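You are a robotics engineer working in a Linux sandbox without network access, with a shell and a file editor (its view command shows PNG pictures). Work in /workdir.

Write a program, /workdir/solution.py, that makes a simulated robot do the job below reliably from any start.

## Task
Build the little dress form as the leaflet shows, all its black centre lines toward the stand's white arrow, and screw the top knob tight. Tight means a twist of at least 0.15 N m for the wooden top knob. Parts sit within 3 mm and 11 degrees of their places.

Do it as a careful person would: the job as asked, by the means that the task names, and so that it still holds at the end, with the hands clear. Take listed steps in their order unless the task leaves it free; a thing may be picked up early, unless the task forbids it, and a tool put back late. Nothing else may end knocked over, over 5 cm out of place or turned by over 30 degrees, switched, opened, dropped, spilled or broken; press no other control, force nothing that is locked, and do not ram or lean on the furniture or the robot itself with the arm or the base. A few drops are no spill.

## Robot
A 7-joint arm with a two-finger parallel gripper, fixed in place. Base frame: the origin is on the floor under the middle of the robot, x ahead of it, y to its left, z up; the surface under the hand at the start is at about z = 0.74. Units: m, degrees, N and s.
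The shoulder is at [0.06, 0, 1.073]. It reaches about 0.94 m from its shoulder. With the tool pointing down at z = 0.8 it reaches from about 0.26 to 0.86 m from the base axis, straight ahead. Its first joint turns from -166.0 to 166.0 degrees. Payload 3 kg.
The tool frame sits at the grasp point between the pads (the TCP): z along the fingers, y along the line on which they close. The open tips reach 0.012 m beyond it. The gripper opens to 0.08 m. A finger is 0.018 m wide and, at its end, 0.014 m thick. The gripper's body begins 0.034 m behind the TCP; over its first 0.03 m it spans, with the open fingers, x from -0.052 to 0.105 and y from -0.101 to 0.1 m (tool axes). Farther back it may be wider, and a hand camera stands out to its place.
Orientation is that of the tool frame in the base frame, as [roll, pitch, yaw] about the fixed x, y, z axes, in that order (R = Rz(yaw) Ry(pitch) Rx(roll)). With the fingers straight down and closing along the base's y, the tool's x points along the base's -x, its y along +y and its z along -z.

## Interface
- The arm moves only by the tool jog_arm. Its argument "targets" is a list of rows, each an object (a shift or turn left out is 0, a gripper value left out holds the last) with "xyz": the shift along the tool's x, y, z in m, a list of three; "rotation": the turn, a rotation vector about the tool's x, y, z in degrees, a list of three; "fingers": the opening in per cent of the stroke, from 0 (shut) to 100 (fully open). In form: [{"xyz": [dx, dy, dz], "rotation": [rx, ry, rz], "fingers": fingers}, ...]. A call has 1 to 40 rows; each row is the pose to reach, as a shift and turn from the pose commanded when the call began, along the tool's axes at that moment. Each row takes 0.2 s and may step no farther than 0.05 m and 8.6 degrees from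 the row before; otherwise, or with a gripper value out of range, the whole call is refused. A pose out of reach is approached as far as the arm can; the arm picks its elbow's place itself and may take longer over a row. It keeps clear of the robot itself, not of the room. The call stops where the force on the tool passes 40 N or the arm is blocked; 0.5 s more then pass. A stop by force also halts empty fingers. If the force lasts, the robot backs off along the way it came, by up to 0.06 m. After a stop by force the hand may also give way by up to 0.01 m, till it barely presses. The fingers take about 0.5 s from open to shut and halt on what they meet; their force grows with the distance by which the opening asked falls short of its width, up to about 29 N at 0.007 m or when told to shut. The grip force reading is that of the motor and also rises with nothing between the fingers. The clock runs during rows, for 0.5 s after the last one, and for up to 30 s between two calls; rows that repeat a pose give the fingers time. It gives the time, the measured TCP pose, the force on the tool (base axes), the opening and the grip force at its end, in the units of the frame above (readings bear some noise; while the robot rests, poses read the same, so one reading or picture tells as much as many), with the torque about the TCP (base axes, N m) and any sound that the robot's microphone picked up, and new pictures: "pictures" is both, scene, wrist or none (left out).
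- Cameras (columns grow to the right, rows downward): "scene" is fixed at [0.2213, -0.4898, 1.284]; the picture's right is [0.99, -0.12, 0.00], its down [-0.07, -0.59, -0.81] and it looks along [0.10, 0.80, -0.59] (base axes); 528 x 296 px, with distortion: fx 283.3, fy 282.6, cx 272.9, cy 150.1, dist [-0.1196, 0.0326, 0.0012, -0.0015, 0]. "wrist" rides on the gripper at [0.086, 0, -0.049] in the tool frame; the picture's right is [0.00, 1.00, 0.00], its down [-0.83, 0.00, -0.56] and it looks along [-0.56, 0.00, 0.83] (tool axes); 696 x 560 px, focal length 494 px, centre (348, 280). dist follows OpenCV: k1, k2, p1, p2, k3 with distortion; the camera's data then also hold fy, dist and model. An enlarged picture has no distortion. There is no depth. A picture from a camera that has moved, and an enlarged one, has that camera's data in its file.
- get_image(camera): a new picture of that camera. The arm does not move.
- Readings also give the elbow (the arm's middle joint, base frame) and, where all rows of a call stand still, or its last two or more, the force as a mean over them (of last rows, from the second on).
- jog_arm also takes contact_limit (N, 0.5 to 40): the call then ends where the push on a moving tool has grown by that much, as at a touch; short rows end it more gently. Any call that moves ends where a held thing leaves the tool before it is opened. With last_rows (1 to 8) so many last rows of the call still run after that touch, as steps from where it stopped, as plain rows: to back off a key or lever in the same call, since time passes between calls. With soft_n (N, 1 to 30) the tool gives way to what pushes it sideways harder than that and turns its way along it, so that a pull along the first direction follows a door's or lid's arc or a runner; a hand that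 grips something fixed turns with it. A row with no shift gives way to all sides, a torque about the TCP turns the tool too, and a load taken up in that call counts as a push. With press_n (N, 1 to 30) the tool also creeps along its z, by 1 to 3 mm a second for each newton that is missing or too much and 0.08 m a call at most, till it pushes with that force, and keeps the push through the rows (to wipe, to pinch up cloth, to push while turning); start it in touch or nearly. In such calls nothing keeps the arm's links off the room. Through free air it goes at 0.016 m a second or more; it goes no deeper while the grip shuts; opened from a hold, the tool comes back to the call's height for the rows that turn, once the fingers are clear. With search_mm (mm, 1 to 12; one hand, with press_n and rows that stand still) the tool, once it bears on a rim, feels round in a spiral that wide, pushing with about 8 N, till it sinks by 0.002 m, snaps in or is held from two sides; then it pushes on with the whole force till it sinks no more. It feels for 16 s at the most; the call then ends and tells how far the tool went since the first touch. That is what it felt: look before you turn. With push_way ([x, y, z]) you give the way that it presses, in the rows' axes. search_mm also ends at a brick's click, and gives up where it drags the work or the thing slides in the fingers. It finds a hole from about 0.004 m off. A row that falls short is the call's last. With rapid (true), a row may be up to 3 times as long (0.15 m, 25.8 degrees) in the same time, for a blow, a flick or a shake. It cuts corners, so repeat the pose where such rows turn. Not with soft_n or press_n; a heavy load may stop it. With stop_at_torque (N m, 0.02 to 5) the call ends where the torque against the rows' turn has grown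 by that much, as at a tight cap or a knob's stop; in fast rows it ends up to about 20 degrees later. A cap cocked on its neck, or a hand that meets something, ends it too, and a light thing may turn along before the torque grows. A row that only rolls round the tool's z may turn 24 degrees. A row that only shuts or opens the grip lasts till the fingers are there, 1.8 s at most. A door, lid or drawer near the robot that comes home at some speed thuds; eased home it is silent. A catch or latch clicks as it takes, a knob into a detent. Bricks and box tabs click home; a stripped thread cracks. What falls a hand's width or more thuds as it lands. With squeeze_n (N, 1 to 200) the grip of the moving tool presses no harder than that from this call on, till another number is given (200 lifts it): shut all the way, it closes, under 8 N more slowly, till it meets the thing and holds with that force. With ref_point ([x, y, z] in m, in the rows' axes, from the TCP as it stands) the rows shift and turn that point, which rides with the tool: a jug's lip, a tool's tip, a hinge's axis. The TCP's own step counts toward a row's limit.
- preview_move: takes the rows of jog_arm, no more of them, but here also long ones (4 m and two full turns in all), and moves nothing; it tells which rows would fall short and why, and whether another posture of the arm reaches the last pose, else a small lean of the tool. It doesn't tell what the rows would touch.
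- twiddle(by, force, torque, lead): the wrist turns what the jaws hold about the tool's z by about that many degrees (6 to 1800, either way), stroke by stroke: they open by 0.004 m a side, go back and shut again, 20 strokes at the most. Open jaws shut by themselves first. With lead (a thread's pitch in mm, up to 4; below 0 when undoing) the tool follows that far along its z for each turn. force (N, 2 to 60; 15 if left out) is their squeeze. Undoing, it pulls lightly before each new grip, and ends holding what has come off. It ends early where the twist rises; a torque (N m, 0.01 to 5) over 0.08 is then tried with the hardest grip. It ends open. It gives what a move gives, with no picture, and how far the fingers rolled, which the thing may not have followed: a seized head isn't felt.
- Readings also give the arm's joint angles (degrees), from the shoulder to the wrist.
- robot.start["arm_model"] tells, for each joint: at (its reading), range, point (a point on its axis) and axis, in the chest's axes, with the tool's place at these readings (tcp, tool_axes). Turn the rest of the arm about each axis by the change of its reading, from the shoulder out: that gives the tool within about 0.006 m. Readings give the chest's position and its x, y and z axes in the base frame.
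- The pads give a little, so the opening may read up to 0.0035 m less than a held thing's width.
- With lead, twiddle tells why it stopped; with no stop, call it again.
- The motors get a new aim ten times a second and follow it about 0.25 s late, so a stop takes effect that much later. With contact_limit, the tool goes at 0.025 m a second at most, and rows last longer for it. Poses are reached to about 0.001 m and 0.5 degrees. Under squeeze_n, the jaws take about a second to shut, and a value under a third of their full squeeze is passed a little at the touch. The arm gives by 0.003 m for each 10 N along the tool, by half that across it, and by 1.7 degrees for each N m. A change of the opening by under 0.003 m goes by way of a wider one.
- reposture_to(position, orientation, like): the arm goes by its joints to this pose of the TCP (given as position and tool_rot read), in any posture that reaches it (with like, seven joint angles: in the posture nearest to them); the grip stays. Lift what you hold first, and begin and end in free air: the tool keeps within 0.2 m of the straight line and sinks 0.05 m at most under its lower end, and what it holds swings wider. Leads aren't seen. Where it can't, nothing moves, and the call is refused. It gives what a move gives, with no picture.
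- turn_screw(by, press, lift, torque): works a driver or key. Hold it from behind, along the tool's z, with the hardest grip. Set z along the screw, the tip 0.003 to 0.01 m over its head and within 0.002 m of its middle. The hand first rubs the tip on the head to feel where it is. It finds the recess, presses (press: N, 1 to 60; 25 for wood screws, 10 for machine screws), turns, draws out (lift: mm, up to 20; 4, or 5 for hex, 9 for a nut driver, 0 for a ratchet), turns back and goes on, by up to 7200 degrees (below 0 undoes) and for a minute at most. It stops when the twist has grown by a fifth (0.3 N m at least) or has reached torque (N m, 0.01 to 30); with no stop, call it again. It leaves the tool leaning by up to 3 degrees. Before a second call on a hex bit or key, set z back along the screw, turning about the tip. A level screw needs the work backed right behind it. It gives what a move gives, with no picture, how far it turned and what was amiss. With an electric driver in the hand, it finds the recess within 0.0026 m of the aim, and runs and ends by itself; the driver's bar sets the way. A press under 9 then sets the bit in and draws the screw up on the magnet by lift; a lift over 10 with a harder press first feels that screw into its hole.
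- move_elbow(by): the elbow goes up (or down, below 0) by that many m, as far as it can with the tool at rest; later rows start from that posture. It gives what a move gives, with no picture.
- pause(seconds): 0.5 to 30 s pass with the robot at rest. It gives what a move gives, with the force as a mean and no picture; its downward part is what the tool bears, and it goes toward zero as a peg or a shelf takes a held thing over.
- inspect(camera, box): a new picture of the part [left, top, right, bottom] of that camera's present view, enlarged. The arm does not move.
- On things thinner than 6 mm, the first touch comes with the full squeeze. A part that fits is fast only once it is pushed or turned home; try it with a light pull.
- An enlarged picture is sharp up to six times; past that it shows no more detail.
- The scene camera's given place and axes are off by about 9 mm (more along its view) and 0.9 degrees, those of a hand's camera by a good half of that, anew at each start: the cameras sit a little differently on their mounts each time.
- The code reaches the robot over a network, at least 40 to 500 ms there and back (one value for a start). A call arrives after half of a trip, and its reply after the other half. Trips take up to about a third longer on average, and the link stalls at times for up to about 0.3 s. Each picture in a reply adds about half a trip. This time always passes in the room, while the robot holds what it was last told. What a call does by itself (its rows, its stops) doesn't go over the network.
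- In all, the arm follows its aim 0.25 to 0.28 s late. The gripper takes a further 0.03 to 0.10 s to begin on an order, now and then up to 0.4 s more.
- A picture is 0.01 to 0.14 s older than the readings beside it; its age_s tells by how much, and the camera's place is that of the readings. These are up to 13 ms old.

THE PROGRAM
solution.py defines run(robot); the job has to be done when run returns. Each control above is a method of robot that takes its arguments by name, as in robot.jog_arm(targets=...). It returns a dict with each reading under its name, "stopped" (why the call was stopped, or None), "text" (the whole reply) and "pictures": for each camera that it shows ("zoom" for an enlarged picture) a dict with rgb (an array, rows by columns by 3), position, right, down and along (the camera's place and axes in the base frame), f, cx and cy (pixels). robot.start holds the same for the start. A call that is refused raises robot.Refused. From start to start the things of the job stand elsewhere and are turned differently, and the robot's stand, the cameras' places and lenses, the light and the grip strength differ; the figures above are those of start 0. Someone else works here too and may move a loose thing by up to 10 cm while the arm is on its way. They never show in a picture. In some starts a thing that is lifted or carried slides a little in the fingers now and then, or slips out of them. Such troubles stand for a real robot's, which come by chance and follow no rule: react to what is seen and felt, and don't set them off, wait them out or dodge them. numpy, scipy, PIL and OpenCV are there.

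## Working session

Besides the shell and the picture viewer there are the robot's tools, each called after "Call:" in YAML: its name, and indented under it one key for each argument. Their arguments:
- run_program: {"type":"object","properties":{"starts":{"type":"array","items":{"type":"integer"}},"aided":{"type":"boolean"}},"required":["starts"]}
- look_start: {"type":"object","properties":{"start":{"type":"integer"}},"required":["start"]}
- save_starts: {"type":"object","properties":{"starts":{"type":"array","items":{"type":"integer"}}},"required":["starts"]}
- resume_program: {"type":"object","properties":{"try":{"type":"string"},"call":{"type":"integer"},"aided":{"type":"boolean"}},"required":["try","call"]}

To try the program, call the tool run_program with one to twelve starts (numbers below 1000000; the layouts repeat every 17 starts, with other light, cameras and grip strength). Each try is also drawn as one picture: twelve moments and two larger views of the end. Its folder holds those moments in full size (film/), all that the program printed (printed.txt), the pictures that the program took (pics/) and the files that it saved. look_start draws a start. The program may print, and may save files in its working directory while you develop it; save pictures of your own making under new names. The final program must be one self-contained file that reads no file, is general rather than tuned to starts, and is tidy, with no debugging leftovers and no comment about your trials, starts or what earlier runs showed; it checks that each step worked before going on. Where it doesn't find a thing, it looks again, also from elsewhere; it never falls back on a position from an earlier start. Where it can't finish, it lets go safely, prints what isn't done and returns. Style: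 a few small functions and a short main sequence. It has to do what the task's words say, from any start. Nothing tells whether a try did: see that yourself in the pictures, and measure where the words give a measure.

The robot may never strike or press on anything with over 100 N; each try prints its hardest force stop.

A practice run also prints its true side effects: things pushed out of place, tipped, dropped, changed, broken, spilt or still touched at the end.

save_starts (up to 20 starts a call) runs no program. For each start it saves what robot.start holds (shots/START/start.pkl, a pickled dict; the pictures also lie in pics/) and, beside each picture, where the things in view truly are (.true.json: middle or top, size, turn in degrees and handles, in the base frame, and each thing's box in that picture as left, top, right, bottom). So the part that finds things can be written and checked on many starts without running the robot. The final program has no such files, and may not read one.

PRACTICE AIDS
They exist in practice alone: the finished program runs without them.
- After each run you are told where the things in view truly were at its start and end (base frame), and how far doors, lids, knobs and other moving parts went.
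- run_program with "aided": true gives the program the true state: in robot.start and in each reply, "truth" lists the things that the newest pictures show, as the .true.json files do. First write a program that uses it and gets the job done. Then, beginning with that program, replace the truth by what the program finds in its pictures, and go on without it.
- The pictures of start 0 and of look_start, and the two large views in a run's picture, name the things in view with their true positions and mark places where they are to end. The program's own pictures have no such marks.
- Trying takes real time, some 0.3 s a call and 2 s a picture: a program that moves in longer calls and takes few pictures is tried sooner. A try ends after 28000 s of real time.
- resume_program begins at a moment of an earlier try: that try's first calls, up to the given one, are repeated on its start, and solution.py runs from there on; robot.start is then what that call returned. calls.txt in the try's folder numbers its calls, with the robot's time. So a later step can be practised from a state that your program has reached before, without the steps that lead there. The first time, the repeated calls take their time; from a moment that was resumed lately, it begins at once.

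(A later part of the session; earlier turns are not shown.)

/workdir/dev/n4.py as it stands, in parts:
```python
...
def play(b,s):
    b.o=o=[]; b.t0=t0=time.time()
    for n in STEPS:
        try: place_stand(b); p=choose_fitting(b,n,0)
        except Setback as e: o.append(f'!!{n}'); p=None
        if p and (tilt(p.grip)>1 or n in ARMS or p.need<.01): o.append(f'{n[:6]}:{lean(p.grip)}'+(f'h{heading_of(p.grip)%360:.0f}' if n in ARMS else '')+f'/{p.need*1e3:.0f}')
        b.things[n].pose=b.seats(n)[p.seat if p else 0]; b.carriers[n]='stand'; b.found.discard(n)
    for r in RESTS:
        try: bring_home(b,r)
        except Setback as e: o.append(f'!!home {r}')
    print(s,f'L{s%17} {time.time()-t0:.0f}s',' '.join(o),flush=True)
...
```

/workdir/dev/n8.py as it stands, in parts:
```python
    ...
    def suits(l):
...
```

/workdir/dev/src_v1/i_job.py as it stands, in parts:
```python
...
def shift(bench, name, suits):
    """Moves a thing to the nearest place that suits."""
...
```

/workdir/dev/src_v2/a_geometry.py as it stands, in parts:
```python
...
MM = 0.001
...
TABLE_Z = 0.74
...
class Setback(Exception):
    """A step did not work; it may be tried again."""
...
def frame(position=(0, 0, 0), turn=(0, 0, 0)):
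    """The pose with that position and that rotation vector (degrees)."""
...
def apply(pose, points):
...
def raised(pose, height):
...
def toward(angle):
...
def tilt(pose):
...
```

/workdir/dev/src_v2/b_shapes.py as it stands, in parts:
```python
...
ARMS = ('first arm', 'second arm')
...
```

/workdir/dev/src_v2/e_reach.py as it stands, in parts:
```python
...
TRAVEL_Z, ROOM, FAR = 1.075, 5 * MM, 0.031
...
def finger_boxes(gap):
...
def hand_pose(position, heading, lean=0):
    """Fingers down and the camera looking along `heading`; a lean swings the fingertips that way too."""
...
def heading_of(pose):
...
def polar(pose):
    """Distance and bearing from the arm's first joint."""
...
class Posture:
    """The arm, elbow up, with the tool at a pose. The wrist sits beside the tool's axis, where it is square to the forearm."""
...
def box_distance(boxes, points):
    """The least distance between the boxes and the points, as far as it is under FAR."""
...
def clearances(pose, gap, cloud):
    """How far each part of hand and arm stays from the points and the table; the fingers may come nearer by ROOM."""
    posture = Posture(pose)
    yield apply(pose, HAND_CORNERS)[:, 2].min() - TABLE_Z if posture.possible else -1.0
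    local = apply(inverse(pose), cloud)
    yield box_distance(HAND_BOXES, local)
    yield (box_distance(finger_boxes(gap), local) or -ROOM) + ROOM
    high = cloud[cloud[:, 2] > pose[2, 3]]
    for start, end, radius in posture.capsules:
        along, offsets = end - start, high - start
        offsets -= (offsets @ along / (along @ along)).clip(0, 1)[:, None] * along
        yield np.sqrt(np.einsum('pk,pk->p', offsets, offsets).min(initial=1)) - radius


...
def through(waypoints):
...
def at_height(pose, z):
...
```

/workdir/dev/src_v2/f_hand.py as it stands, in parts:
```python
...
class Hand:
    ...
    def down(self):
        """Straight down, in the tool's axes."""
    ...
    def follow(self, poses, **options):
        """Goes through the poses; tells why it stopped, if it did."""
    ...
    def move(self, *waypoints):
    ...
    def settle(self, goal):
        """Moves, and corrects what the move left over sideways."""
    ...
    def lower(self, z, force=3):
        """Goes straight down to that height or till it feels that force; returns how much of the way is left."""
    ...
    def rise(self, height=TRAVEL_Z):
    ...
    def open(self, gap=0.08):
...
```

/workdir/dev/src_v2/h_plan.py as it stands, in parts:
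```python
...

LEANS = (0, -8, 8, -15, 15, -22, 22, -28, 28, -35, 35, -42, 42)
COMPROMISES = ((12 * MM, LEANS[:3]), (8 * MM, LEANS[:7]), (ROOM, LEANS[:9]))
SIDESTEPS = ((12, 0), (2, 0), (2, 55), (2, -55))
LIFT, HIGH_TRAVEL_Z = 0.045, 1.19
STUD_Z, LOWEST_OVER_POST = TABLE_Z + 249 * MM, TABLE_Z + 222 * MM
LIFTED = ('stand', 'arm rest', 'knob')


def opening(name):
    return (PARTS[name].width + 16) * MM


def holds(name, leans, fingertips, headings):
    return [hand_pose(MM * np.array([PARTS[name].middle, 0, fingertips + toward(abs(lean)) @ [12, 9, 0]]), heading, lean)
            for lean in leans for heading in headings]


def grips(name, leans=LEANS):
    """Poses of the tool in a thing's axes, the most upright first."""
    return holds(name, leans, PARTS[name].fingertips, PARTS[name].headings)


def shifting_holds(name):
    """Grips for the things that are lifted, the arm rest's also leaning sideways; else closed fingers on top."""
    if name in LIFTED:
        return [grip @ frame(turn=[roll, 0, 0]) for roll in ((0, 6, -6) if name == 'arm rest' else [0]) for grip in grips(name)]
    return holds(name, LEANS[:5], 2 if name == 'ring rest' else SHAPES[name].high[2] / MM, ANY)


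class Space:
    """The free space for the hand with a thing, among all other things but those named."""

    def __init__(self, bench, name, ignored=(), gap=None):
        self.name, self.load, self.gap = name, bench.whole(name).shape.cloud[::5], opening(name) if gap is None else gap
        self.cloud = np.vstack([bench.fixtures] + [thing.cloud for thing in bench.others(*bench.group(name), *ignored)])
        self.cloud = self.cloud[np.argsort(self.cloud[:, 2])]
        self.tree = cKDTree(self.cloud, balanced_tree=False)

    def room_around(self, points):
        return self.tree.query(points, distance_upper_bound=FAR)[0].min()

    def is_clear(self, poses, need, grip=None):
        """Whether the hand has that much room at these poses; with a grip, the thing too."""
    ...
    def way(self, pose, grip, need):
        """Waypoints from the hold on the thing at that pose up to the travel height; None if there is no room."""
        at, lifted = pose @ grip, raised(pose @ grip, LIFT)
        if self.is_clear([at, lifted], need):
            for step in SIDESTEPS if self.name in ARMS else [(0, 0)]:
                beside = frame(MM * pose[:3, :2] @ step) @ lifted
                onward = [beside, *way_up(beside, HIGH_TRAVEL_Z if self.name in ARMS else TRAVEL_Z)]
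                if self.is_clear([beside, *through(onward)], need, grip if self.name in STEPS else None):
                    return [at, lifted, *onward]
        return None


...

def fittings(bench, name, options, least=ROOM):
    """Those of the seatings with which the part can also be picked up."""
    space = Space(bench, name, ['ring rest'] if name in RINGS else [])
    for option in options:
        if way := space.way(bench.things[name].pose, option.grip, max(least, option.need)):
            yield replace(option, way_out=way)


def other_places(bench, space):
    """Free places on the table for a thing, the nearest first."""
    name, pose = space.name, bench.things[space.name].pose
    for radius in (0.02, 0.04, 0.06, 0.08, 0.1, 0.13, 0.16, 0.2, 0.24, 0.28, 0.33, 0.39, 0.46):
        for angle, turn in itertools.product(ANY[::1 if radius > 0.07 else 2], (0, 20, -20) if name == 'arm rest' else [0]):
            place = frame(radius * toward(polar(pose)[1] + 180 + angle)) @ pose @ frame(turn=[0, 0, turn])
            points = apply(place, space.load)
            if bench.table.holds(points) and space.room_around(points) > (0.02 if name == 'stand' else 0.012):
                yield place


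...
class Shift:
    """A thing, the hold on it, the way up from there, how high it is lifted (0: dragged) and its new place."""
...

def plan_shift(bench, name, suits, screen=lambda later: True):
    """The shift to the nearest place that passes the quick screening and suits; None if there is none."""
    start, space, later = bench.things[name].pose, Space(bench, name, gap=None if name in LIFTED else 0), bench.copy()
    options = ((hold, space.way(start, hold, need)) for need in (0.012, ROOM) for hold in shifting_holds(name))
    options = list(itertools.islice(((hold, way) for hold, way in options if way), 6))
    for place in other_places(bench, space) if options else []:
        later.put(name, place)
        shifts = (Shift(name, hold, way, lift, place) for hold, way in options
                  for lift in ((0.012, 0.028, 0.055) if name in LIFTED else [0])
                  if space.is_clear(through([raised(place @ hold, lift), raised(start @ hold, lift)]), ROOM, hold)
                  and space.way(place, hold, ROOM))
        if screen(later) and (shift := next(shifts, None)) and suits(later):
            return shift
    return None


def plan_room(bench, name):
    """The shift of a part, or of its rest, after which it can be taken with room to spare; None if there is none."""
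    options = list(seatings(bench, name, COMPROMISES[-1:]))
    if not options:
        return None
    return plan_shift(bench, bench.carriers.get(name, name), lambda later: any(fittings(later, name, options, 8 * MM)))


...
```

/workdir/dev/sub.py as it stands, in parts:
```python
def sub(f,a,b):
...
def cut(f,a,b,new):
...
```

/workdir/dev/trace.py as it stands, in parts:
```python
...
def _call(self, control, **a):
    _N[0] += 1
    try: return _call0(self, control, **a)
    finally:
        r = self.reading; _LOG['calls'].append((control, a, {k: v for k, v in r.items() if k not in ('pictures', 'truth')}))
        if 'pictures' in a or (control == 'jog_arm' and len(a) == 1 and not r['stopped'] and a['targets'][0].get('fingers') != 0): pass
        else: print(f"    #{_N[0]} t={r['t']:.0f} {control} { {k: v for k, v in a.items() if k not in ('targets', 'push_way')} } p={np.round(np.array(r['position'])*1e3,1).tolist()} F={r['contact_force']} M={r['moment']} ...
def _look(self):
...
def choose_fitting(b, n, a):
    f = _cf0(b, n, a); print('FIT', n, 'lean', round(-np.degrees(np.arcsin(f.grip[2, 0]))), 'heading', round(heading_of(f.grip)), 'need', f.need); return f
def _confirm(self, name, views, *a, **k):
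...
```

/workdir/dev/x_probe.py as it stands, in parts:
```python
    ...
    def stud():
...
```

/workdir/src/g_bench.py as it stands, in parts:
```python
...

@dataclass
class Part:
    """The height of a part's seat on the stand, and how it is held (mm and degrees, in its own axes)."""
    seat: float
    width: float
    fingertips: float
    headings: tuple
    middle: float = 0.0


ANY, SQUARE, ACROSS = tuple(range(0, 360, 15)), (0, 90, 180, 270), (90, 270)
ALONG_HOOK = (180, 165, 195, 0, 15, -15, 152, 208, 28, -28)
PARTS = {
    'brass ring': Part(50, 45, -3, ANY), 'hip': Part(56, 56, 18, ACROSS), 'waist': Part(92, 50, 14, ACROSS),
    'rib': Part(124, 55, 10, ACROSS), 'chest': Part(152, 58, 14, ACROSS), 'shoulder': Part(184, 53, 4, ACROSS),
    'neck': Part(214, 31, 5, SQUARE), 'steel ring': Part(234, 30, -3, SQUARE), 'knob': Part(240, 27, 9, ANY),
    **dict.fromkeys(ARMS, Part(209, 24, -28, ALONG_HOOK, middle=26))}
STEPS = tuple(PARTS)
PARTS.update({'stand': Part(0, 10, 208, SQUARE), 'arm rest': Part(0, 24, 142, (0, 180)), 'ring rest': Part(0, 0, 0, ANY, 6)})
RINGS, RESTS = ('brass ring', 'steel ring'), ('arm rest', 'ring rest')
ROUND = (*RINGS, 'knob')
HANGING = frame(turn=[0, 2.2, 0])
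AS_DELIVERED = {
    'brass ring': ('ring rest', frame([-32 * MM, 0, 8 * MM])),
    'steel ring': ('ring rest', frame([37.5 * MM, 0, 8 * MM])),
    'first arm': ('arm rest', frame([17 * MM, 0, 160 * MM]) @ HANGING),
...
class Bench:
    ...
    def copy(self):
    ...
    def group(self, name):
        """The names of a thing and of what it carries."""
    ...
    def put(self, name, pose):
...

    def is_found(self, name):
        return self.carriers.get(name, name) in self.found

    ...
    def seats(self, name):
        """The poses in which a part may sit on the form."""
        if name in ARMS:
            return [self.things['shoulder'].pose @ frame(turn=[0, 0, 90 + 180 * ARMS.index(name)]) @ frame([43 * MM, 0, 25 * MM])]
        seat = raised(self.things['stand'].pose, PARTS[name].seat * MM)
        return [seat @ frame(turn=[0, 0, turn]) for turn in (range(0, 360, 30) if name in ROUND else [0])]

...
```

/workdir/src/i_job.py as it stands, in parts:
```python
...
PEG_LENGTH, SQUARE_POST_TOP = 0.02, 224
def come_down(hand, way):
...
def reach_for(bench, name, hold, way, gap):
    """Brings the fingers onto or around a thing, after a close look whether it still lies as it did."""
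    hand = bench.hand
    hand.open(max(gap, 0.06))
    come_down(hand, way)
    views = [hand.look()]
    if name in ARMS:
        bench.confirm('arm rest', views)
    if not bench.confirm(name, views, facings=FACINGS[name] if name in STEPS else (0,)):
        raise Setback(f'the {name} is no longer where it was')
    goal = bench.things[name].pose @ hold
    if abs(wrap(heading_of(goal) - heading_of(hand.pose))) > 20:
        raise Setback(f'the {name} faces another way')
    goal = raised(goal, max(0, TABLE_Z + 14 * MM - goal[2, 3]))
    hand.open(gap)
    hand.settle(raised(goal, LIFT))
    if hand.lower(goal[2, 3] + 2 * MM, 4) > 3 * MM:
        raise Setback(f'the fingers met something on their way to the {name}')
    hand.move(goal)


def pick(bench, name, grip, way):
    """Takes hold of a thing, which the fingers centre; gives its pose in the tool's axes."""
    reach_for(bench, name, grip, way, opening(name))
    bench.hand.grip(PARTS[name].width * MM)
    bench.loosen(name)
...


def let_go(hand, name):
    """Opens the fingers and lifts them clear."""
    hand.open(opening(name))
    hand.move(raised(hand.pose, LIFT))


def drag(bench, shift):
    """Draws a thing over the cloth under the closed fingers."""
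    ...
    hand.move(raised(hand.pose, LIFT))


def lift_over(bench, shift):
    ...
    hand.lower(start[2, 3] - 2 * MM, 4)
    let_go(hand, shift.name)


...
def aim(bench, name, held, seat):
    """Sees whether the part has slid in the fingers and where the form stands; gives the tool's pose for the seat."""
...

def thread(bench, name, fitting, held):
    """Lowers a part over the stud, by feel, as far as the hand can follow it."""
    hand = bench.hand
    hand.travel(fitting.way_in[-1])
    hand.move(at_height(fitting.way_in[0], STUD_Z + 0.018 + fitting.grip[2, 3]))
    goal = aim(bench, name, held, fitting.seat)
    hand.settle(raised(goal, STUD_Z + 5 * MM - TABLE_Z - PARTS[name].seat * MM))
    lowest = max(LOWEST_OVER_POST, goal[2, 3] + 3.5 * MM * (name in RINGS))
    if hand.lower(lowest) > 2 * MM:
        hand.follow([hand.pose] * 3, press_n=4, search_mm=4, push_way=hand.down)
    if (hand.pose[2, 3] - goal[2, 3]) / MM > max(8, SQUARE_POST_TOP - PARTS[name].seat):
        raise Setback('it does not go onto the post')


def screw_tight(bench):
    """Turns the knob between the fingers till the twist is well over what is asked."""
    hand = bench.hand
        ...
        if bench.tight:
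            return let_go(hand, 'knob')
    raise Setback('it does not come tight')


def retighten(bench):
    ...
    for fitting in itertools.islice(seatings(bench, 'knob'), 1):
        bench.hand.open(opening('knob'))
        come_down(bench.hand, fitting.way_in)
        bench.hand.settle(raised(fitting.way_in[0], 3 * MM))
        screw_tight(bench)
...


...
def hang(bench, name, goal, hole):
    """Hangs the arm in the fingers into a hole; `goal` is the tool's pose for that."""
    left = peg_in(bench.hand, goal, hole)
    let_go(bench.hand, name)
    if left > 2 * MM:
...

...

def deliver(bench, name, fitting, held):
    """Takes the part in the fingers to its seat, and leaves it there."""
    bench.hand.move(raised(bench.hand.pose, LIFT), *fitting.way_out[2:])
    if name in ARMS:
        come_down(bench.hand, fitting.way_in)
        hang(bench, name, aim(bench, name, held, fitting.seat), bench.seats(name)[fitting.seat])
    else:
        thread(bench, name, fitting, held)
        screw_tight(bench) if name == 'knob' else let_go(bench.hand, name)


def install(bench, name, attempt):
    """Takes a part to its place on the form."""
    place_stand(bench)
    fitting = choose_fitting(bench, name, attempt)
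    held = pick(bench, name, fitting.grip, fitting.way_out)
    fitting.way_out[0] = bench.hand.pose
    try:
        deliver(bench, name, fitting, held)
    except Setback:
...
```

```bash
cd /workdir
cat > /tmp/e.py <<'EOF'
exec(open('/workdir/dev/sub.py').read())
sub('e_reach.py','''the fingers may come nearer by ROOM."""''','''the fingers need less, so theirs counts more."""''')
sub('e_reach.py',"yield (box_distance(finger_boxes(gap), local) or -ROOM) + ROOM","yield 2.5 * box_distance(finger_boxes(gap), local)")
cut('h_plan.py',"LEANS = (0,","class Space",'''LEANS = (0, -8, 8, -15, 15, -22, 22, -28, 28, -35, 35, -42, 42)
SLANTS = (-28, -35, -22, -15, -42, -8, 0)
COMPROMISES = ((12 * MM, LEANS[:3], SLANTS[:3]), (8 * MM, LEANS[:7], SLANTS[:5]), (ROOM, LEANS[:9], SLANTS))
SIDESTEPS = ((12, 0), (2, 0), (2, 55), (2, -55))
LIFT, HIGH_TRAVEL_Z, STUD_Z = 0.045, 1.19, TABLE_Z + 249 * MM
SHORT_SLIDE, LONGEST_SLIDE = 0.03, 0.094
LOW_LIFTS = (0.012, 0.028, 0.055)


def opening(part):
    return (part.width + 16) * MM


def holds(part, leans):
    """Poses of the tool in a thing's axes, with the fingers' lowest corner at the height that the part calls for."""
    return [hand_pose(MM * np.array([part.middle, 0, part.fingertips + toward(abs(lean)) @ [12, 9, 0]]), heading, lean)
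            for lean in leans for heading in part.headings]


def threading_grips(bench, name, leans, slants):
    """Grips for a part, each with how far over its seat the hand must let it go.

    The palm stops on the stud. A slanted hand, set off a little, takes the post between its body
    and its camera instead, and so can follow the low parts much farther down.
    """
    part = replace(PARTS[name], fingertips=max(PARTS[name].fingertips, 1.5 + (TABLE_Z - bench.things[name].place[2]) / MM))
    over_seat = STUD_Z - TABLE_Z - part.seat * MM
    grips = [(grip, over_seat - grip[2, 3] - 0.027) for grip in holds(part, [0] if name == 'knob' else leans)]
    if grips[0][1] > SHORT_SLIDE:
        grips[:0] = [(frame(MM * toward(-slant) @ [19, -34, 0] * toward(heading_of(grip)) + 0.009 * toward(heading_of(grip))) @ grip,
                      over_seat - grip[2, 3] - (85.5 - 0.26 * slant) * MM) for slant in slants for grip in holds(part, [slant])]
    return [(grip, max(slide, 3.5 * MM * (name in RINGS))) for grip, slide in grips if slide < LONGEST_SLIDE]


def shifting_holds(bench, name, lifted):
    """Grips for lifting a thing, the arm rest's also leaning sideways; or closed fingers on top, for dragging it."""
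    part = bench.part(name)
    if not lifted:
        top = 2 if name == 'ring rest' else bench.things[name].shape.high[2] / MM
        return [] if name in ('stand', 'arm rest', 'knob') else holds(replace(part, fingertips=top, headings=ANY), LEANS[:5])
    rolls = (0, 6, -6) if name == 'arm rest' else [] if name in ('ring rest', *RINGS) else [0]
    return [grip @ frame(turn=[roll, 0, 0]) for roll in rolls for grip in holds(part, LEANS)]


''')
sub('h_plan.py',"opening(name) if gap is None else gap","opening(bench.part(name)) if gap is None else gap")
sub('h_plan.py',"if self.is_clear([at, lifted], need):","if self.is_clear([at, lifted, raised(at, LIFT / 3), raised(lifted, -LIFT / 3)], need):")
cut('h_plan.py',"@dataclass\nclass Fitting","def fittings",'''@dataclass
class Fitting:
    """A grip, the room that it has, the number of the seat, how far over it the grip ends, and the ways up from both ends."""
    grip: np.ndarray
    need: float
    seat: int
    slide: float
    way_in: list
    way_out: list = None


def seatings(bench, name, compromises=COMPROMISES):
    """The grips with which a part can be brought to a seat, best first."""
    space, seats = Space(bench, name, [] if name in ARMS else bench.group('stand')), list(enumerate(bench.seats(name)))
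    for need, leans, slants in compromises:
        grips = [(grip, 0) for grip in holds(PARTS[name], leans)] if name in ARMS else threading_grips(bench, name, leans, slants)
        for grip, slide in grips:
            for number, seat in sorted(seats, key=lambda option: abs(Posture(option[1] @ grip).last_joint + 120)):
                entry = seat if name in ARMS else at_height(seat, STUD_Z + 0.018 - LIFT)
                if space.is_clear([raised(seat, slide) @ grip], need) and (way := space.way(entry, grip, need)):
                    yield Fitting(grip, need, number, slide, way)
                    break


''')
cut('h_plan.py',"def other_places","@dataclass\nclass Shift",'''def other_places(bench, space, turns):
    """Free places on the table for a thing, the nearest first."""
    name, pose = space.name, bench.things[space.name].pose
    for radius in (0, 0.02, 0.04, 0.06, 0.08, 0.1, 0.13, 0.16, 0.2, 0.24, 0.28, 0.33, 0.39, 0.46):
        for turn, angle in itertools.product(turns, ANY[::1 if radius > 0.07 else 2 if radius else len(ANY)]):
            place = frame(radius * toward(polar(pose)[1] + 180 + angle)) @ pose @ frame(turn=[0, 0, turn])
            points = apply(place, space.load)
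            if (radius or turn) and bench.table.holds(points) and space.room_around(points) > (0.02 if name == 'stand' else 0.012):
                yield place


''')
cut('h_plan.py',"def plan_shift","def plan_room",'''def plan_shift(bench, name, suits, screen=lambda later: True):
    """The shift to the nearest place that passes the quick screening and suits; None if there is none."""
    start, later = bench.things[name].pose, bench.copy()
    for lifts, turns in ((LOW_LIFTS, TURNS.get(name, (0, 45, -45, 90, -90, 135, -135))), ([0], [0])):
        space = Space(bench, name, gap=None if lifts[0] else 0)
        options = ((hold, space.way(start, hold, need)) for need in (0.012, ROOM) for hold in shifting_holds(bench, name, lifts[0]))
        options = list(itertools.islice(((hold, way) for hold, way in options if way), 6))
        for place in other_places(bench, space, turns) if options else []:
            later.put(name, place)
            shifts = (Shift(name, hold, way, lift, place) for hold, way in options if space.way(place, hold, ROOM) for lift in lifts
                      if space.is_clear(through([raised(place @ hold, lift), raised(start @ hold, lift)]), ROOM, hold))
            if screen(later) and (shift := next(shifts, None)) and suits(later):
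                return shift
    return None


''')
sub('h_plan.py',"LOW_LIFTS = (0.012, 0.028, 0.055)","LOW_LIFTS, TURNS = (0.012, 0.028, 0.055), {'stand': [0], 'arm rest': [0, 20, -20]}")
sub('g_bench.py','''    def is_found(self, name):''','''    def part(self, name):
        return PARTS[name]

    def is_found(self, name):''')
sub('g_bench.py',"for turn in (range(0, 360, 30) if name in ROUND else [0])]","for turn in {'brass ring': SQUARE, 'steel ring': ANY[::2], 'knob': ANY[::2]}.get(name, [0])]")
sub('i_job.py',"    goal = raised(goal, max(0, TABLE_Z + 14 * MM - goal[2, 3]))\n","")
sub('i_job.py',"    hand.move(goal)\n\n\ndef pick","    hand.settle(goal)\n\n\ndef pick")
sub('i_job.py',"""    reach_for(bench, name, grip, way, opening(name))
    bench.hand.grip(PARTS[name].width * MM)""","""    reach_for(bench, name, grip, way, opening(bench.part(name)))
    bench.hand.grip(bench.part(name).width * MM)""")
cut('i_job.py',"def let_go","def drag",'''def let_go(hand):
    """Opens the fingers and lifts them clear."""
    hand.open(hand.gap + 0.017 * hand.holding)
    hand.move(raised(hand.pose, LIFT))


''')
s=open('/workdir/src/i_job.py').read()
for a in ("let_go(hand, shift.name)","let_go(hand, 'knob')","let_go(hand, name)"): s=s.replace(a,"let_go(hand)")
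s=s.replace("let_go(bench.hand, name)","let_go(bench.hand)").replace("opening('knob')","opening(PARTS['knob'])")
open('/workdir/src/i_job.py','w').write(s)
cut('i_job.py',"def thread","def screw_tight",'''def thread(bench, name, fitting, held):
    """Lowers a part over the stud, by feel, as far as the hand can follow it."""
    hand = bench.hand
    come_down(hand, fitting.way_in)
    goal = aim(bench, name, held, fitting.seat)
    hand.settle(raised(goal, STUD_Z + 5 * MM - TABLE_Z - PARTS[name].seat * MM))
    for _ in range(3):
        if (left := hand.lower(goal[2, 3] + fitting.slide)) > 2 * MM:
            hand.follow([hand.pose] * 3, press_n=4, search_mm=4, push_way=hand.down)
        if not 2 * MM < hand.pose[2, 3] - goal[2, 3] - fitting.slide < left - 5 * MM:
            break
    if (hand.pose[2, 3] - goal[2, 3]) / MM > max(8, SQUARE_POST_TOP - PARTS[name].seat):
        raise Setback('it does not go onto the post')


''')
sub('i_job.py',"bench.hand.settle(raised(fitting.way_in[0], 3 * MM))","bench.hand.settle(raised(bench.seats('knob')[fitting.seat] @ fitting.grip, 3 * MM))")
sub('i_job.py',"""    hand.move(raised(hand.pose, LIFT))
    hand.rise(way[-1][2, 3])
""","""    hand.move(raised(hand.pose, LIFT))
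    hand.rise(way[-1][2, 3])
""")
cut('i_job.py',"def deliver","def install",'''def deliver(bench, name, fitting, held):
    """Takes the part in the fingers to its seat, and leaves it there."""
    hand = bench.hand
    if name in ARMS:
        hand.move(raised(hand.pose, LIFT))
        if hand.reading['contact_force'][2] < -2.2:
            hand.lower(fitting.way_out[0][2, 3] - MM, 6)
            let_go(hand)
            raise Setback('its rest comes up with it')
        hand.move(*fitting.way_out[2:])
        come_down(hand, fitting.way_in)
        hang(bench, name, aim(bench, name, held, fitting.seat), bench.seats(name)[fitting.seat])
    else:
        hand.move(raised(hand.pose, LIFT), *fitting.way_out[2:])
        thread(bench, name, fitting, held)
        screw_tight(bench) if name == 'knob' else let_go(hand)


''')
sub('/workdir/dev/trace.py',"'need', f.need)","'need', f.need, 'slide', round(f.slide*1e3))")
sub('/workdir/dev/trace.py',"not r['stopped'] and a['targets']","not r['stopped'] and 'heard' not in r['text'] and a['targets']")
sub('/workdir/dev/trace.py',""" j7={r['joint angles'][6]} stop""",""" j7={r['joint angles'][6]} {r.get('heard', '')} stop""")
sub('/workdir/dev/n4.py',"if p and (tilt(p.grip)>1 or n in ARMS or p.need<.01): o.append(f'{n[:6]}:{lean(p.grip)}'","if p and (p.slide>.02 or tilt(p.grip)>1 or n in ARMS or p.need<.01): o.append(f'{n[:3]}:{lean(p.grip)}'+f's{p.slide*1e3:.0f}'*int(p.slide>.02)")
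EOF
python3 /tmp/e.py; dev/build.sh dev; time python3 dev/n4.py
```

```text
1528 solution.py
34 L0 40s [stand 60mm turn 0 lean 0 lift 0.012 @34s] bra:-35s92/12 hip:-22s69/12 [waist 0mm turn 45 lean 0 lift 0.012 @38s] wai:-22s37/12 rib:-22/12 che:-28/12 sho:-22/5 ste:-8/12 fir:8h180/8 sec:8h165/5
36 L2 16s [stand 130mm turn 0 lean -8 lift 0.012 @7s] bra:-35s92/12 hip:-22s69/12 wai:0s46/5 rib:-22/12 che:0s44/12 sho:0s22/12 [knob 20mm turn 0 lean -8 lift 0.012 @15s] fir:8h180/8 sec:8h180/8
37 L3 9s bra:-35s92/12 hip:-28s67/12 wai:-28s35/12 rib:-28/12 che:-28/12 [shoulder 20mm turn 0 lean 0 lift 0 @9s] sho:-8s21/12 fir:8h180/8 sec:8h180/8
38 L4 3s bra:-35s92/8 hip:-28s67/12 wai:-28s35/12 rib:-28/12 che:-28/12 sho:-8s21/12 fir:8h180/8 sec:8h180/8
35 L1 80s [stand 80mm turn 0 lean 0 lift 0.012 @46s] bra:-35s92/12 hip:-22s69/12 [waist 0mm turn 45 lean 0 lift 0.012 @58s] wai:-22s37/12 rib:0s76/12 [chest 100mm turn 0 lean -15 lift 0 @71s] che:-22s42/8 sho:0s22/12 fir:8h180/8 [arm rest 100mm turn -20 lean -22 lift 0.012 @78s] sec:8h180/8 [arm rest 80mm turn 20 lean -8 lift 0.012 @80s]
40 L6 8s bra:-35s92/12 hip:-15s72/8 wai:-15s40/8 rib:0s76/12 che:0s44/12 sho:0s22/12 [arm rest 20mm turn -0 lean 0 lift 0.012 @8s] fir:8h180/8 sec:8h180/8
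39 L5 30s bra:-35s92/12 hip:-8s74/5 [waist 80mm turn 0 lean -8 lift 0 @15s] wai:-35s33/12 rib:0s76/12 che:0s44/12 [shoulder 20mm turn 0 lean 0 lift 0 @25s] sho:0s22/12 [knob 20mm turn 0 lean -8 lift 0.012 @27s] fir:8h180/8 [arm rest 60mm turn -20 lean -15 lift 0.012 @29s] sec:8h165/5 [arm rest 40mm turn -0 lean 0 lift 0.012 @30s]
41 L7 14s [stand 40mm turn 0 lean 0 lift 0.012 @5s] bra:-35s92/12 hip:-28s67/12 wai:-28s35/12 rib:-28/12 che:0s44/12 sho:0s22/12 ste:-28/5 fir:8h180/8 [arm rest 0mm turn -20 lean 0 lift 0.012 @14s] sec:8h180/8
43 L9 18s bra:-35s92/12 hip:-28s67/12 wai:-28s35/12 rib:-28/12 che:22s42/5 [shoulder 40mm turn 0 lean 0 lift 0 @16s] sho:-8s21/8 fir:8h180/8 [arm rest 20mm turn -20 lean 0 lift 0.012 @17s] sec:8h180/8
42 L8 25s [stand 330mm turn 0 lean 15 lift 0.028 @5s] bra:-35s92/12 hip:-22s69/12 [waist 0mm turn 90 lean -22 lift 0.012 @12s] wai:-8s42/5 rib:-22/12 che:0s44/12 sho:0s22/12 [ring rest 60mm turn 0 lean -15 lift 0 @24s] ste:-8/12 fir:15h180/8 [arm rest 0mm turn -20 lean 0 lift 0.012 @25s] sec:8h180/8 [ring rest 40mm turn 0 lean -15 lift 0 @25s]
45 L11 7s bra:-35s92/8 hip:-8s74/5 [waist 40mm turn -45 lean -8 lift 0.012 @5s] wai:-8s42/5 rib:0s76/12 che:-22/12 sho:0s22/12 fir:8h180/8 sec:8h180/8
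46 L12 6s bra:-35s92/8 hip:-28s67/12 wai:-28s35/12 rib:-28/12 che:-28/12 sho:0s22/8 nec:8/12 fir:-28h0/5 sec:8h180/8
47 L13 14s bra:-35s92/12 hip:-28s67/12 wai:-28s35/12 rib:-28/12 che:8s43/8 sho:0s22/12 fir:8h165/5 [arm rest 0mm turn -20 lean 0 lift 0.012 @14s] sec:-28h0/5
44 L10 36s bra:-35s92/12 hip:-28s67/12 wai:-28s35/12 rib:-28/12 che:-28/12 sho:0s22/12 [knob 60mm turn -0 lean -35 lift 0.012 @32s] kno:0/8 [arm rest 40mm turn 20 lean 8 lift 0.012 @35s] fir:8h165/5 sec:15h165/8 [arm rest 20mm turn 0 lean -15 lift 0.012 @36s]
48 L14 16s bra:-35s92/12 hip:-28s67/12 [waist 20mm turn 0 lean 0 lift 0 @8s] wai:-28s35/12 rib:-35/12 che:-35/12 sho:0s22/12 ste:-8/12 [arm rest 0mm turn 20 lean 0 lift 0.012 @14s] fir:15h165/8 [arm rest 0mm turn -20 lean 0 lift 0.012 @16s] sec:8h180/8
49 L15 11s bra:-35s92/12 hip:-22s69/12 wai:-28s35/12 rib:-28/12 che:-28/12 [shoulder 20mm turn -0 lean 0 lift 0 @10s] sho:-8s21/8 fir:8h180/8 sec:8h180/8
50 L16 15s [ring rest 20mm turn -0 lean 0 lift 0 @8s] bra:-35s92/8 hip:-28s67/12 wai:-28s35/12 rib:-28/12 che:-28/12 sho:0s22/12 fir:8h180/5 sec:-28h0/5
real	3m1.759s
user	5m34.886s
sys	0m0.233s
```

```bash
cd /workdir && ls && wc -l src/*.py && cat dev/build.sh
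```

```text
dev
lay.py
leaf.png
m.png
m_scene.png
pics
runs
shots
solution.py
src
start0
   75 src/a_geometry.py
  125 src/b_shapes.py
  173 src/c_vision.py
  136 src/d_table.py
  126 src/e_reach.py
  123 src/f_hand.py
  217 src/g_bench.py
  175 src/h_plan.py
  286 src/i_job.py
   10 src/z_run.py
 1446 total
#!/bin/bash
# build.sh [dev [RUN EVENT [extra.py]]]
cd /workdir; cat src/*.py > solution.py
if [ "$1" = dev ]; then cat dev/trace.py >> solution.py
  if [ -n "$2" ] && [ "$2" != - ]; then python3 - "$2" "$3" >> solution.py <<'PY'
import sys,pickle,base64
L=pickle.load(open(f'/workdir/runs/{sys.argv[1]}/log.pkl','rb')); st=L['events'][int(sys.argv[2])]['before']
st['homes']={}
print(f"import base64 as _b64\n_RESUME.append(_pickle.loads(_b64.b64decode({base64.b64encode(pickle.dumps(st))!r})))")
PY
  fi
  [ -n "$4" ] && cat "$4" >> solution.py
fi
python3 -m py_compile solution.py && wc -l solution.py; rm -rf __pycache__
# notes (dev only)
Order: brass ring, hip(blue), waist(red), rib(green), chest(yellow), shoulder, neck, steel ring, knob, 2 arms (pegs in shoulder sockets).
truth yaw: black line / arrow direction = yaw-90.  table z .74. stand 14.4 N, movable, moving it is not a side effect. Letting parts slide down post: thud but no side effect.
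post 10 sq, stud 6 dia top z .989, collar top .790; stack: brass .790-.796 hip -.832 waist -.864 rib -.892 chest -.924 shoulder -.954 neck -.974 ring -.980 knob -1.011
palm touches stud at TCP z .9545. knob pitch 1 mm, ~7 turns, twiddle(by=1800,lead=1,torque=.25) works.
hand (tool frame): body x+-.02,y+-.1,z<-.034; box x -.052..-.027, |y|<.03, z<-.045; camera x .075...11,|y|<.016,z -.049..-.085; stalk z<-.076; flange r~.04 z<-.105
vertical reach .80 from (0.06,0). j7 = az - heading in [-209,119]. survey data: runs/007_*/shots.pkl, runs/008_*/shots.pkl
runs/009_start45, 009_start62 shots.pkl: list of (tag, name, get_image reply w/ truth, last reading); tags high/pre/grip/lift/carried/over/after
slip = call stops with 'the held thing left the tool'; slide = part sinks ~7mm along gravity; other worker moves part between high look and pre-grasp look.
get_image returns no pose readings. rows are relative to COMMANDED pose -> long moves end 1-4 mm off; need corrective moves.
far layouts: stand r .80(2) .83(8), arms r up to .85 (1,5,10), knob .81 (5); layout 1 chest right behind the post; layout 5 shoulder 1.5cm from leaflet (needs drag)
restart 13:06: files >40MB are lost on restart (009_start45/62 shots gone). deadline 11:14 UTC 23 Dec
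```

```bash
cd /workdir && cat src/a_geometry.py src/b_shapes.py
```

```text
"""Builds the quarter-scale dress form of the leaflet, guided by the hand camera and by touch."""
import copy
import itertools
from contextlib import suppress
from dataclasses import dataclass, replace

import cv2
import numpy as np
from scipy import ndimage
from scipy.spatial import cKDTree
from scipy.spatial.transform import Rotation

MM = 0.001
UP = np.array([0.0, 0.0, 1.0])
TABLE_Z = 0.74
ARM_ROOT = np.array([0.06, 0.0, 1.073])


class Setback(Exception):
    """A step did not work; it may be tried again."""


# ---------------------------------------------------------------- poses (4 x 4 matrices)

def frame(position=(0, 0, 0), turn=(0, 0, 0)):
    """The pose with that position and that rotation vector (degrees)."""
    pose = np.eye(4)
    pose[:3, :3] = Rotation.from_rotvec(np.array(turn, float), degrees=True).as_matrix()
    pose[:3, 3] = position
    return pose


def upright(xy, z, yaw):
    return frame([xy[0], xy[1], z], [0, 0, yaw])


def apply(pose, points):
    return np.asarray(points, float) @ pose[:3, :3].T + pose[:3, 3]


def inverse(pose):
    return np.linalg.inv(pose)


def raised(pose, height):
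    return frame(height * UP) @ pose


def turn_of(pose):
    return Rotation.from_matrix(pose[:3, :3]).as_rotvec(degrees=True)


def bearing(vector):
    return np.degrees(np.arctan2(vector[1], vector[0]))


def toward(angle):
    return np.array([np.cos(np.radians(angle)), np.sin(np.radians(angle)), 0.0])


def wrap(angle, low=-180.0):
    return (angle - low) % 360 + low


def distance(a, b):
    """Horizontal distance between two poses."""
    return np.linalg.norm(a[:2, 3] - b[:2, 3])


def unit(vectors):
    return vectors / np.linalg.norm(vectors, axis=-1, keepdims=True)


def tilt(pose):
    return np.degrees(np.arccos(np.clip(abs(pose[2, 2]), 0, 1)))


# ---------------------------------------------------------------- what the things look like
# Sizes are in mm; a thing's x points to its front and its z up from its foot.
# A paint is two tones (see `tones`), relative to the table cloth: as it looks dull and in glare.

def paint(*tone, glare=None):
    return np.array([*tone, *(glare or tone)], float)


LINEN, BLACK, HOLE = paint(0.33, 0.5, 0), paint(-0.55, 0.42, 0.1), paint(-0.48, 0.6, -0.12)
BEECH, WALNUT, BORE = paint(0.13, 0.71, -0.12), paint(-0.2, 1.03, -0.1), paint(-0.25, 0.72, -0.1)
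IRON, WHITE, POST = paint(-0.2, 0.37, 0.19), paint(0.47, 0.38, 0.17), paint(-0.3, 0.1, 0.05, glare=(0.2, 0.3, 0.15))
BRASS, STEEL = paint(0, 0.75, -0.5, glare=(0.6, 0.45, 0)), paint(0, 0.37, 0.17, glare=(0.55, 0.37, 0.17))
BLUE, RED, GREEN, YELLOW = paint(0, -0.2, 0.75), paint(-0.05, 1.9, 0), paint(-0.1, -0.3, -0.35), paint(0.25, 0.8, -0.65)
SHADE = paint(-0.42, -0.06, -0.03)


class Shape:
    """A pile of flat painted plates. Drawn from the lowest up, they hide one another rightly."""

    def __init__(self, plates):
        self.plates = plates
        self.heights = MM * np.array([z for z, _, _ in plates], float)
        self.paints = np.array([colour for _, _, colour in plates], np.float32)
        self.points = MM * np.vstack([np.column_stack([rim, np.full(len(rim), z)]) for z, rim, _ in plates])
        self.starts = np.cumsum([0] + [len(rim) for _, rim, _ in plates])
        self.high = self.points.max(0)
        self.corners = np.array(list(itertools.product(*zip(self.points.min(0), self.high))))
        rims = np.split(self.points, self.starts[1:-1])
        dense = np.vstack([np.vstack(np.linspace(rim, np.roll(rim, 1, 0), 2 + 36 // len(rim))) for rim in rims])[::-1]
        self.cloud = dense[np.unique(np.round(dense / (4 * MM)) @ [1, 1e3, 1e6], return_index=True)[1]]

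    def carrying(self, loads):
        """This shape together with others, given as (shape, nearly upright pose on this one)."""
        moved = [(z + pose[2, 3] / MM, rim @ pose[:2, :2].T + z * pose[:2, 2] + pose[:2, 3] / MM, colour)
                 for shape, pose in loads for z, rim, colour in shape.plates]
        return Shape(self.plates + moved)


def oval(a, b, power=2.0):
    rays = np.array([toward(angle)[:2] for angle in range(0, 360, 10)])
    return rays / np.sum(abs(rays) ** power, 1, keepdims=True) ** (1 / power) * [a, b]


def oblong(a, b):
    return np.array([[a, b], [-a, b], [-a, -b], [a, -b]], float)


def loft(profile, rim, colour, at=(0, 0)):
    """Plates through rows of (height, half depth, half width); steep walls lie in shade."""
    heights, depths, widths = np.array(profile, float).T
    z = np.linspace(heights[0], heights[-1], int(np.ptp(heights) / 0.75) + 2)
    a, b = np.interp(z, heights, depths), np.interp(z, heights, widths)
    shade = 1 - np.sin(np.arctan(-np.gradient((a + b) / 2, z))).clip(0)
    shade[-1] = 0
    return [(z[i], rim(a[i], b[i]) + at, colour + shade[i] * SHADE) for i in range(len(z))]


def block(a, b, low, high, colour, at=(0, 0)):
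    return loft([(low, a, b), (high, a, b)], oblong, colour, at)


def turned(profile, colour, at=(0, 0)):
    return loft([(z, radius, radius) for z, radius in profile], oval, colour, at)


def section(profile, band=None, line_on_top=True):
    """A linen slice of the body, with its band, its black centre line and its square hole."""
    top, plates = profile[-1][0], []
    for z, rim, colour in loft(profile, lambda a, b: oval(a, b, 2.5), LINEN):
        if band is not None and abs(z - top / 2) < 2.6:
            colour = colour - LINEN + band
        front = rim[:, 0].max()
        back = 5.5 if line_on_top else front - (3 if z < top else 0)
        plates += [(z, rim, colour), (z, oblong((front - back) / 2, 1.6) + [(front + back) / 2, 0], BLACK)]
    return plates + [(top, oblong(5.5, 5.5), HOLE)]


def ring(radius, bore, colour):
    return turned([(0, radius), (6, radius)], colour) + [(6, oval(bore, bore), BORE)]


def socket(y):
    return block(6.2, 6.2, 17, 25, BRASS, (0, y)) + [(25, oblong(3.5, 3.5) + (0, y), HOLE)]


SHAPES = {name: Shape(plates) for name, plates in {
    'brass ring': ring(22.5, 7.5, BRASS),
    'hip': section([(0, 27, 44), (18, 28, 46), (36, 25.5, 42)], BLUE),
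    'waist': section([(0, 25.5, 42), (16, 24, 39), (32, 24.5, 40)], RED),
    'rib': section([(0, 24.5, 40), (14, 26, 42), (28, 27.5, 44.5)], GREEN),
    'chest': section([(0, 27.5, 44.5), (16, 29, 48), (32, 27, 49)], YELLOW),
    'shoulder': section([(0, 27, 49), (6, 26, 50), (13, 24, 55), (18, 22, 53), (24, 18, 38), (30, 14, 18)],
                        line_on_top=False) + socket(43) + socket(-43),
    'neck': section([(0, 16, 17.5), (8, 14.5, 15), (20, 14.5, 14.5)]),
    'steel ring': ring(15, 3.5, STEEL),
    'knob': turned([(0, 8), (10, 8), (14, 13.5), (23.5, 13.5), (28.5, 9), (31, 2)], WALNUT),
    'arm': turned([(-137, 4), (-134, 7), (-70, 10), (-10, 12), (1, 11), (7, 5)], LINEN, (26, 0))
           + block(10.5, 5, 0, 3, STEEL, (6.5, 0)) + block(3, 3, -20, 0, STEEL),
    'stand': turned([(0, 66), (5, 66), (20, 10.5), (50, 10.5)], IRON)
             + [(15, np.array([[60, 0], [35, 11], [35, -11]]), WHITE)]
             + loft([(50, 5, 5), (228, 5, 5), (232, 3, 3)], oblong, POST)
             + turned([(232, 3), (246, 3), (249, 1.8)], STEEL),
    'ring rest': block(62.5, 22, 0, 2, BEECH) + block(11, 11, 2, 8, BEECH, (-32, 0)) + block(11, 11, 2, 8, BEECH, (37.5, 0)),
    'arm rest': block(34, 34, 0, 8, IRON) + block(11, 11, 8, 134, BEECH) + block(27, 12, 134, 160, BEECH),
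}.items()}
ARMS = ('first arm', 'second arm')
SHAPES.update(dict.fromkeys(ARMS, SHAPES.pop('arm')))


@dataclass(eq=False)
class Thing:
    """A shape at a pose, and how well its edges agreed with the pictures there (0 to 1)."""
    shape: Shape
    pose: np.ndarray
    agreement: float = 0.0

    @property
    def place(self):
        return self.pose[:3, 3]

    @property
    def cloud(self):
        return apply(self.pose, self.shape.cloud)
```

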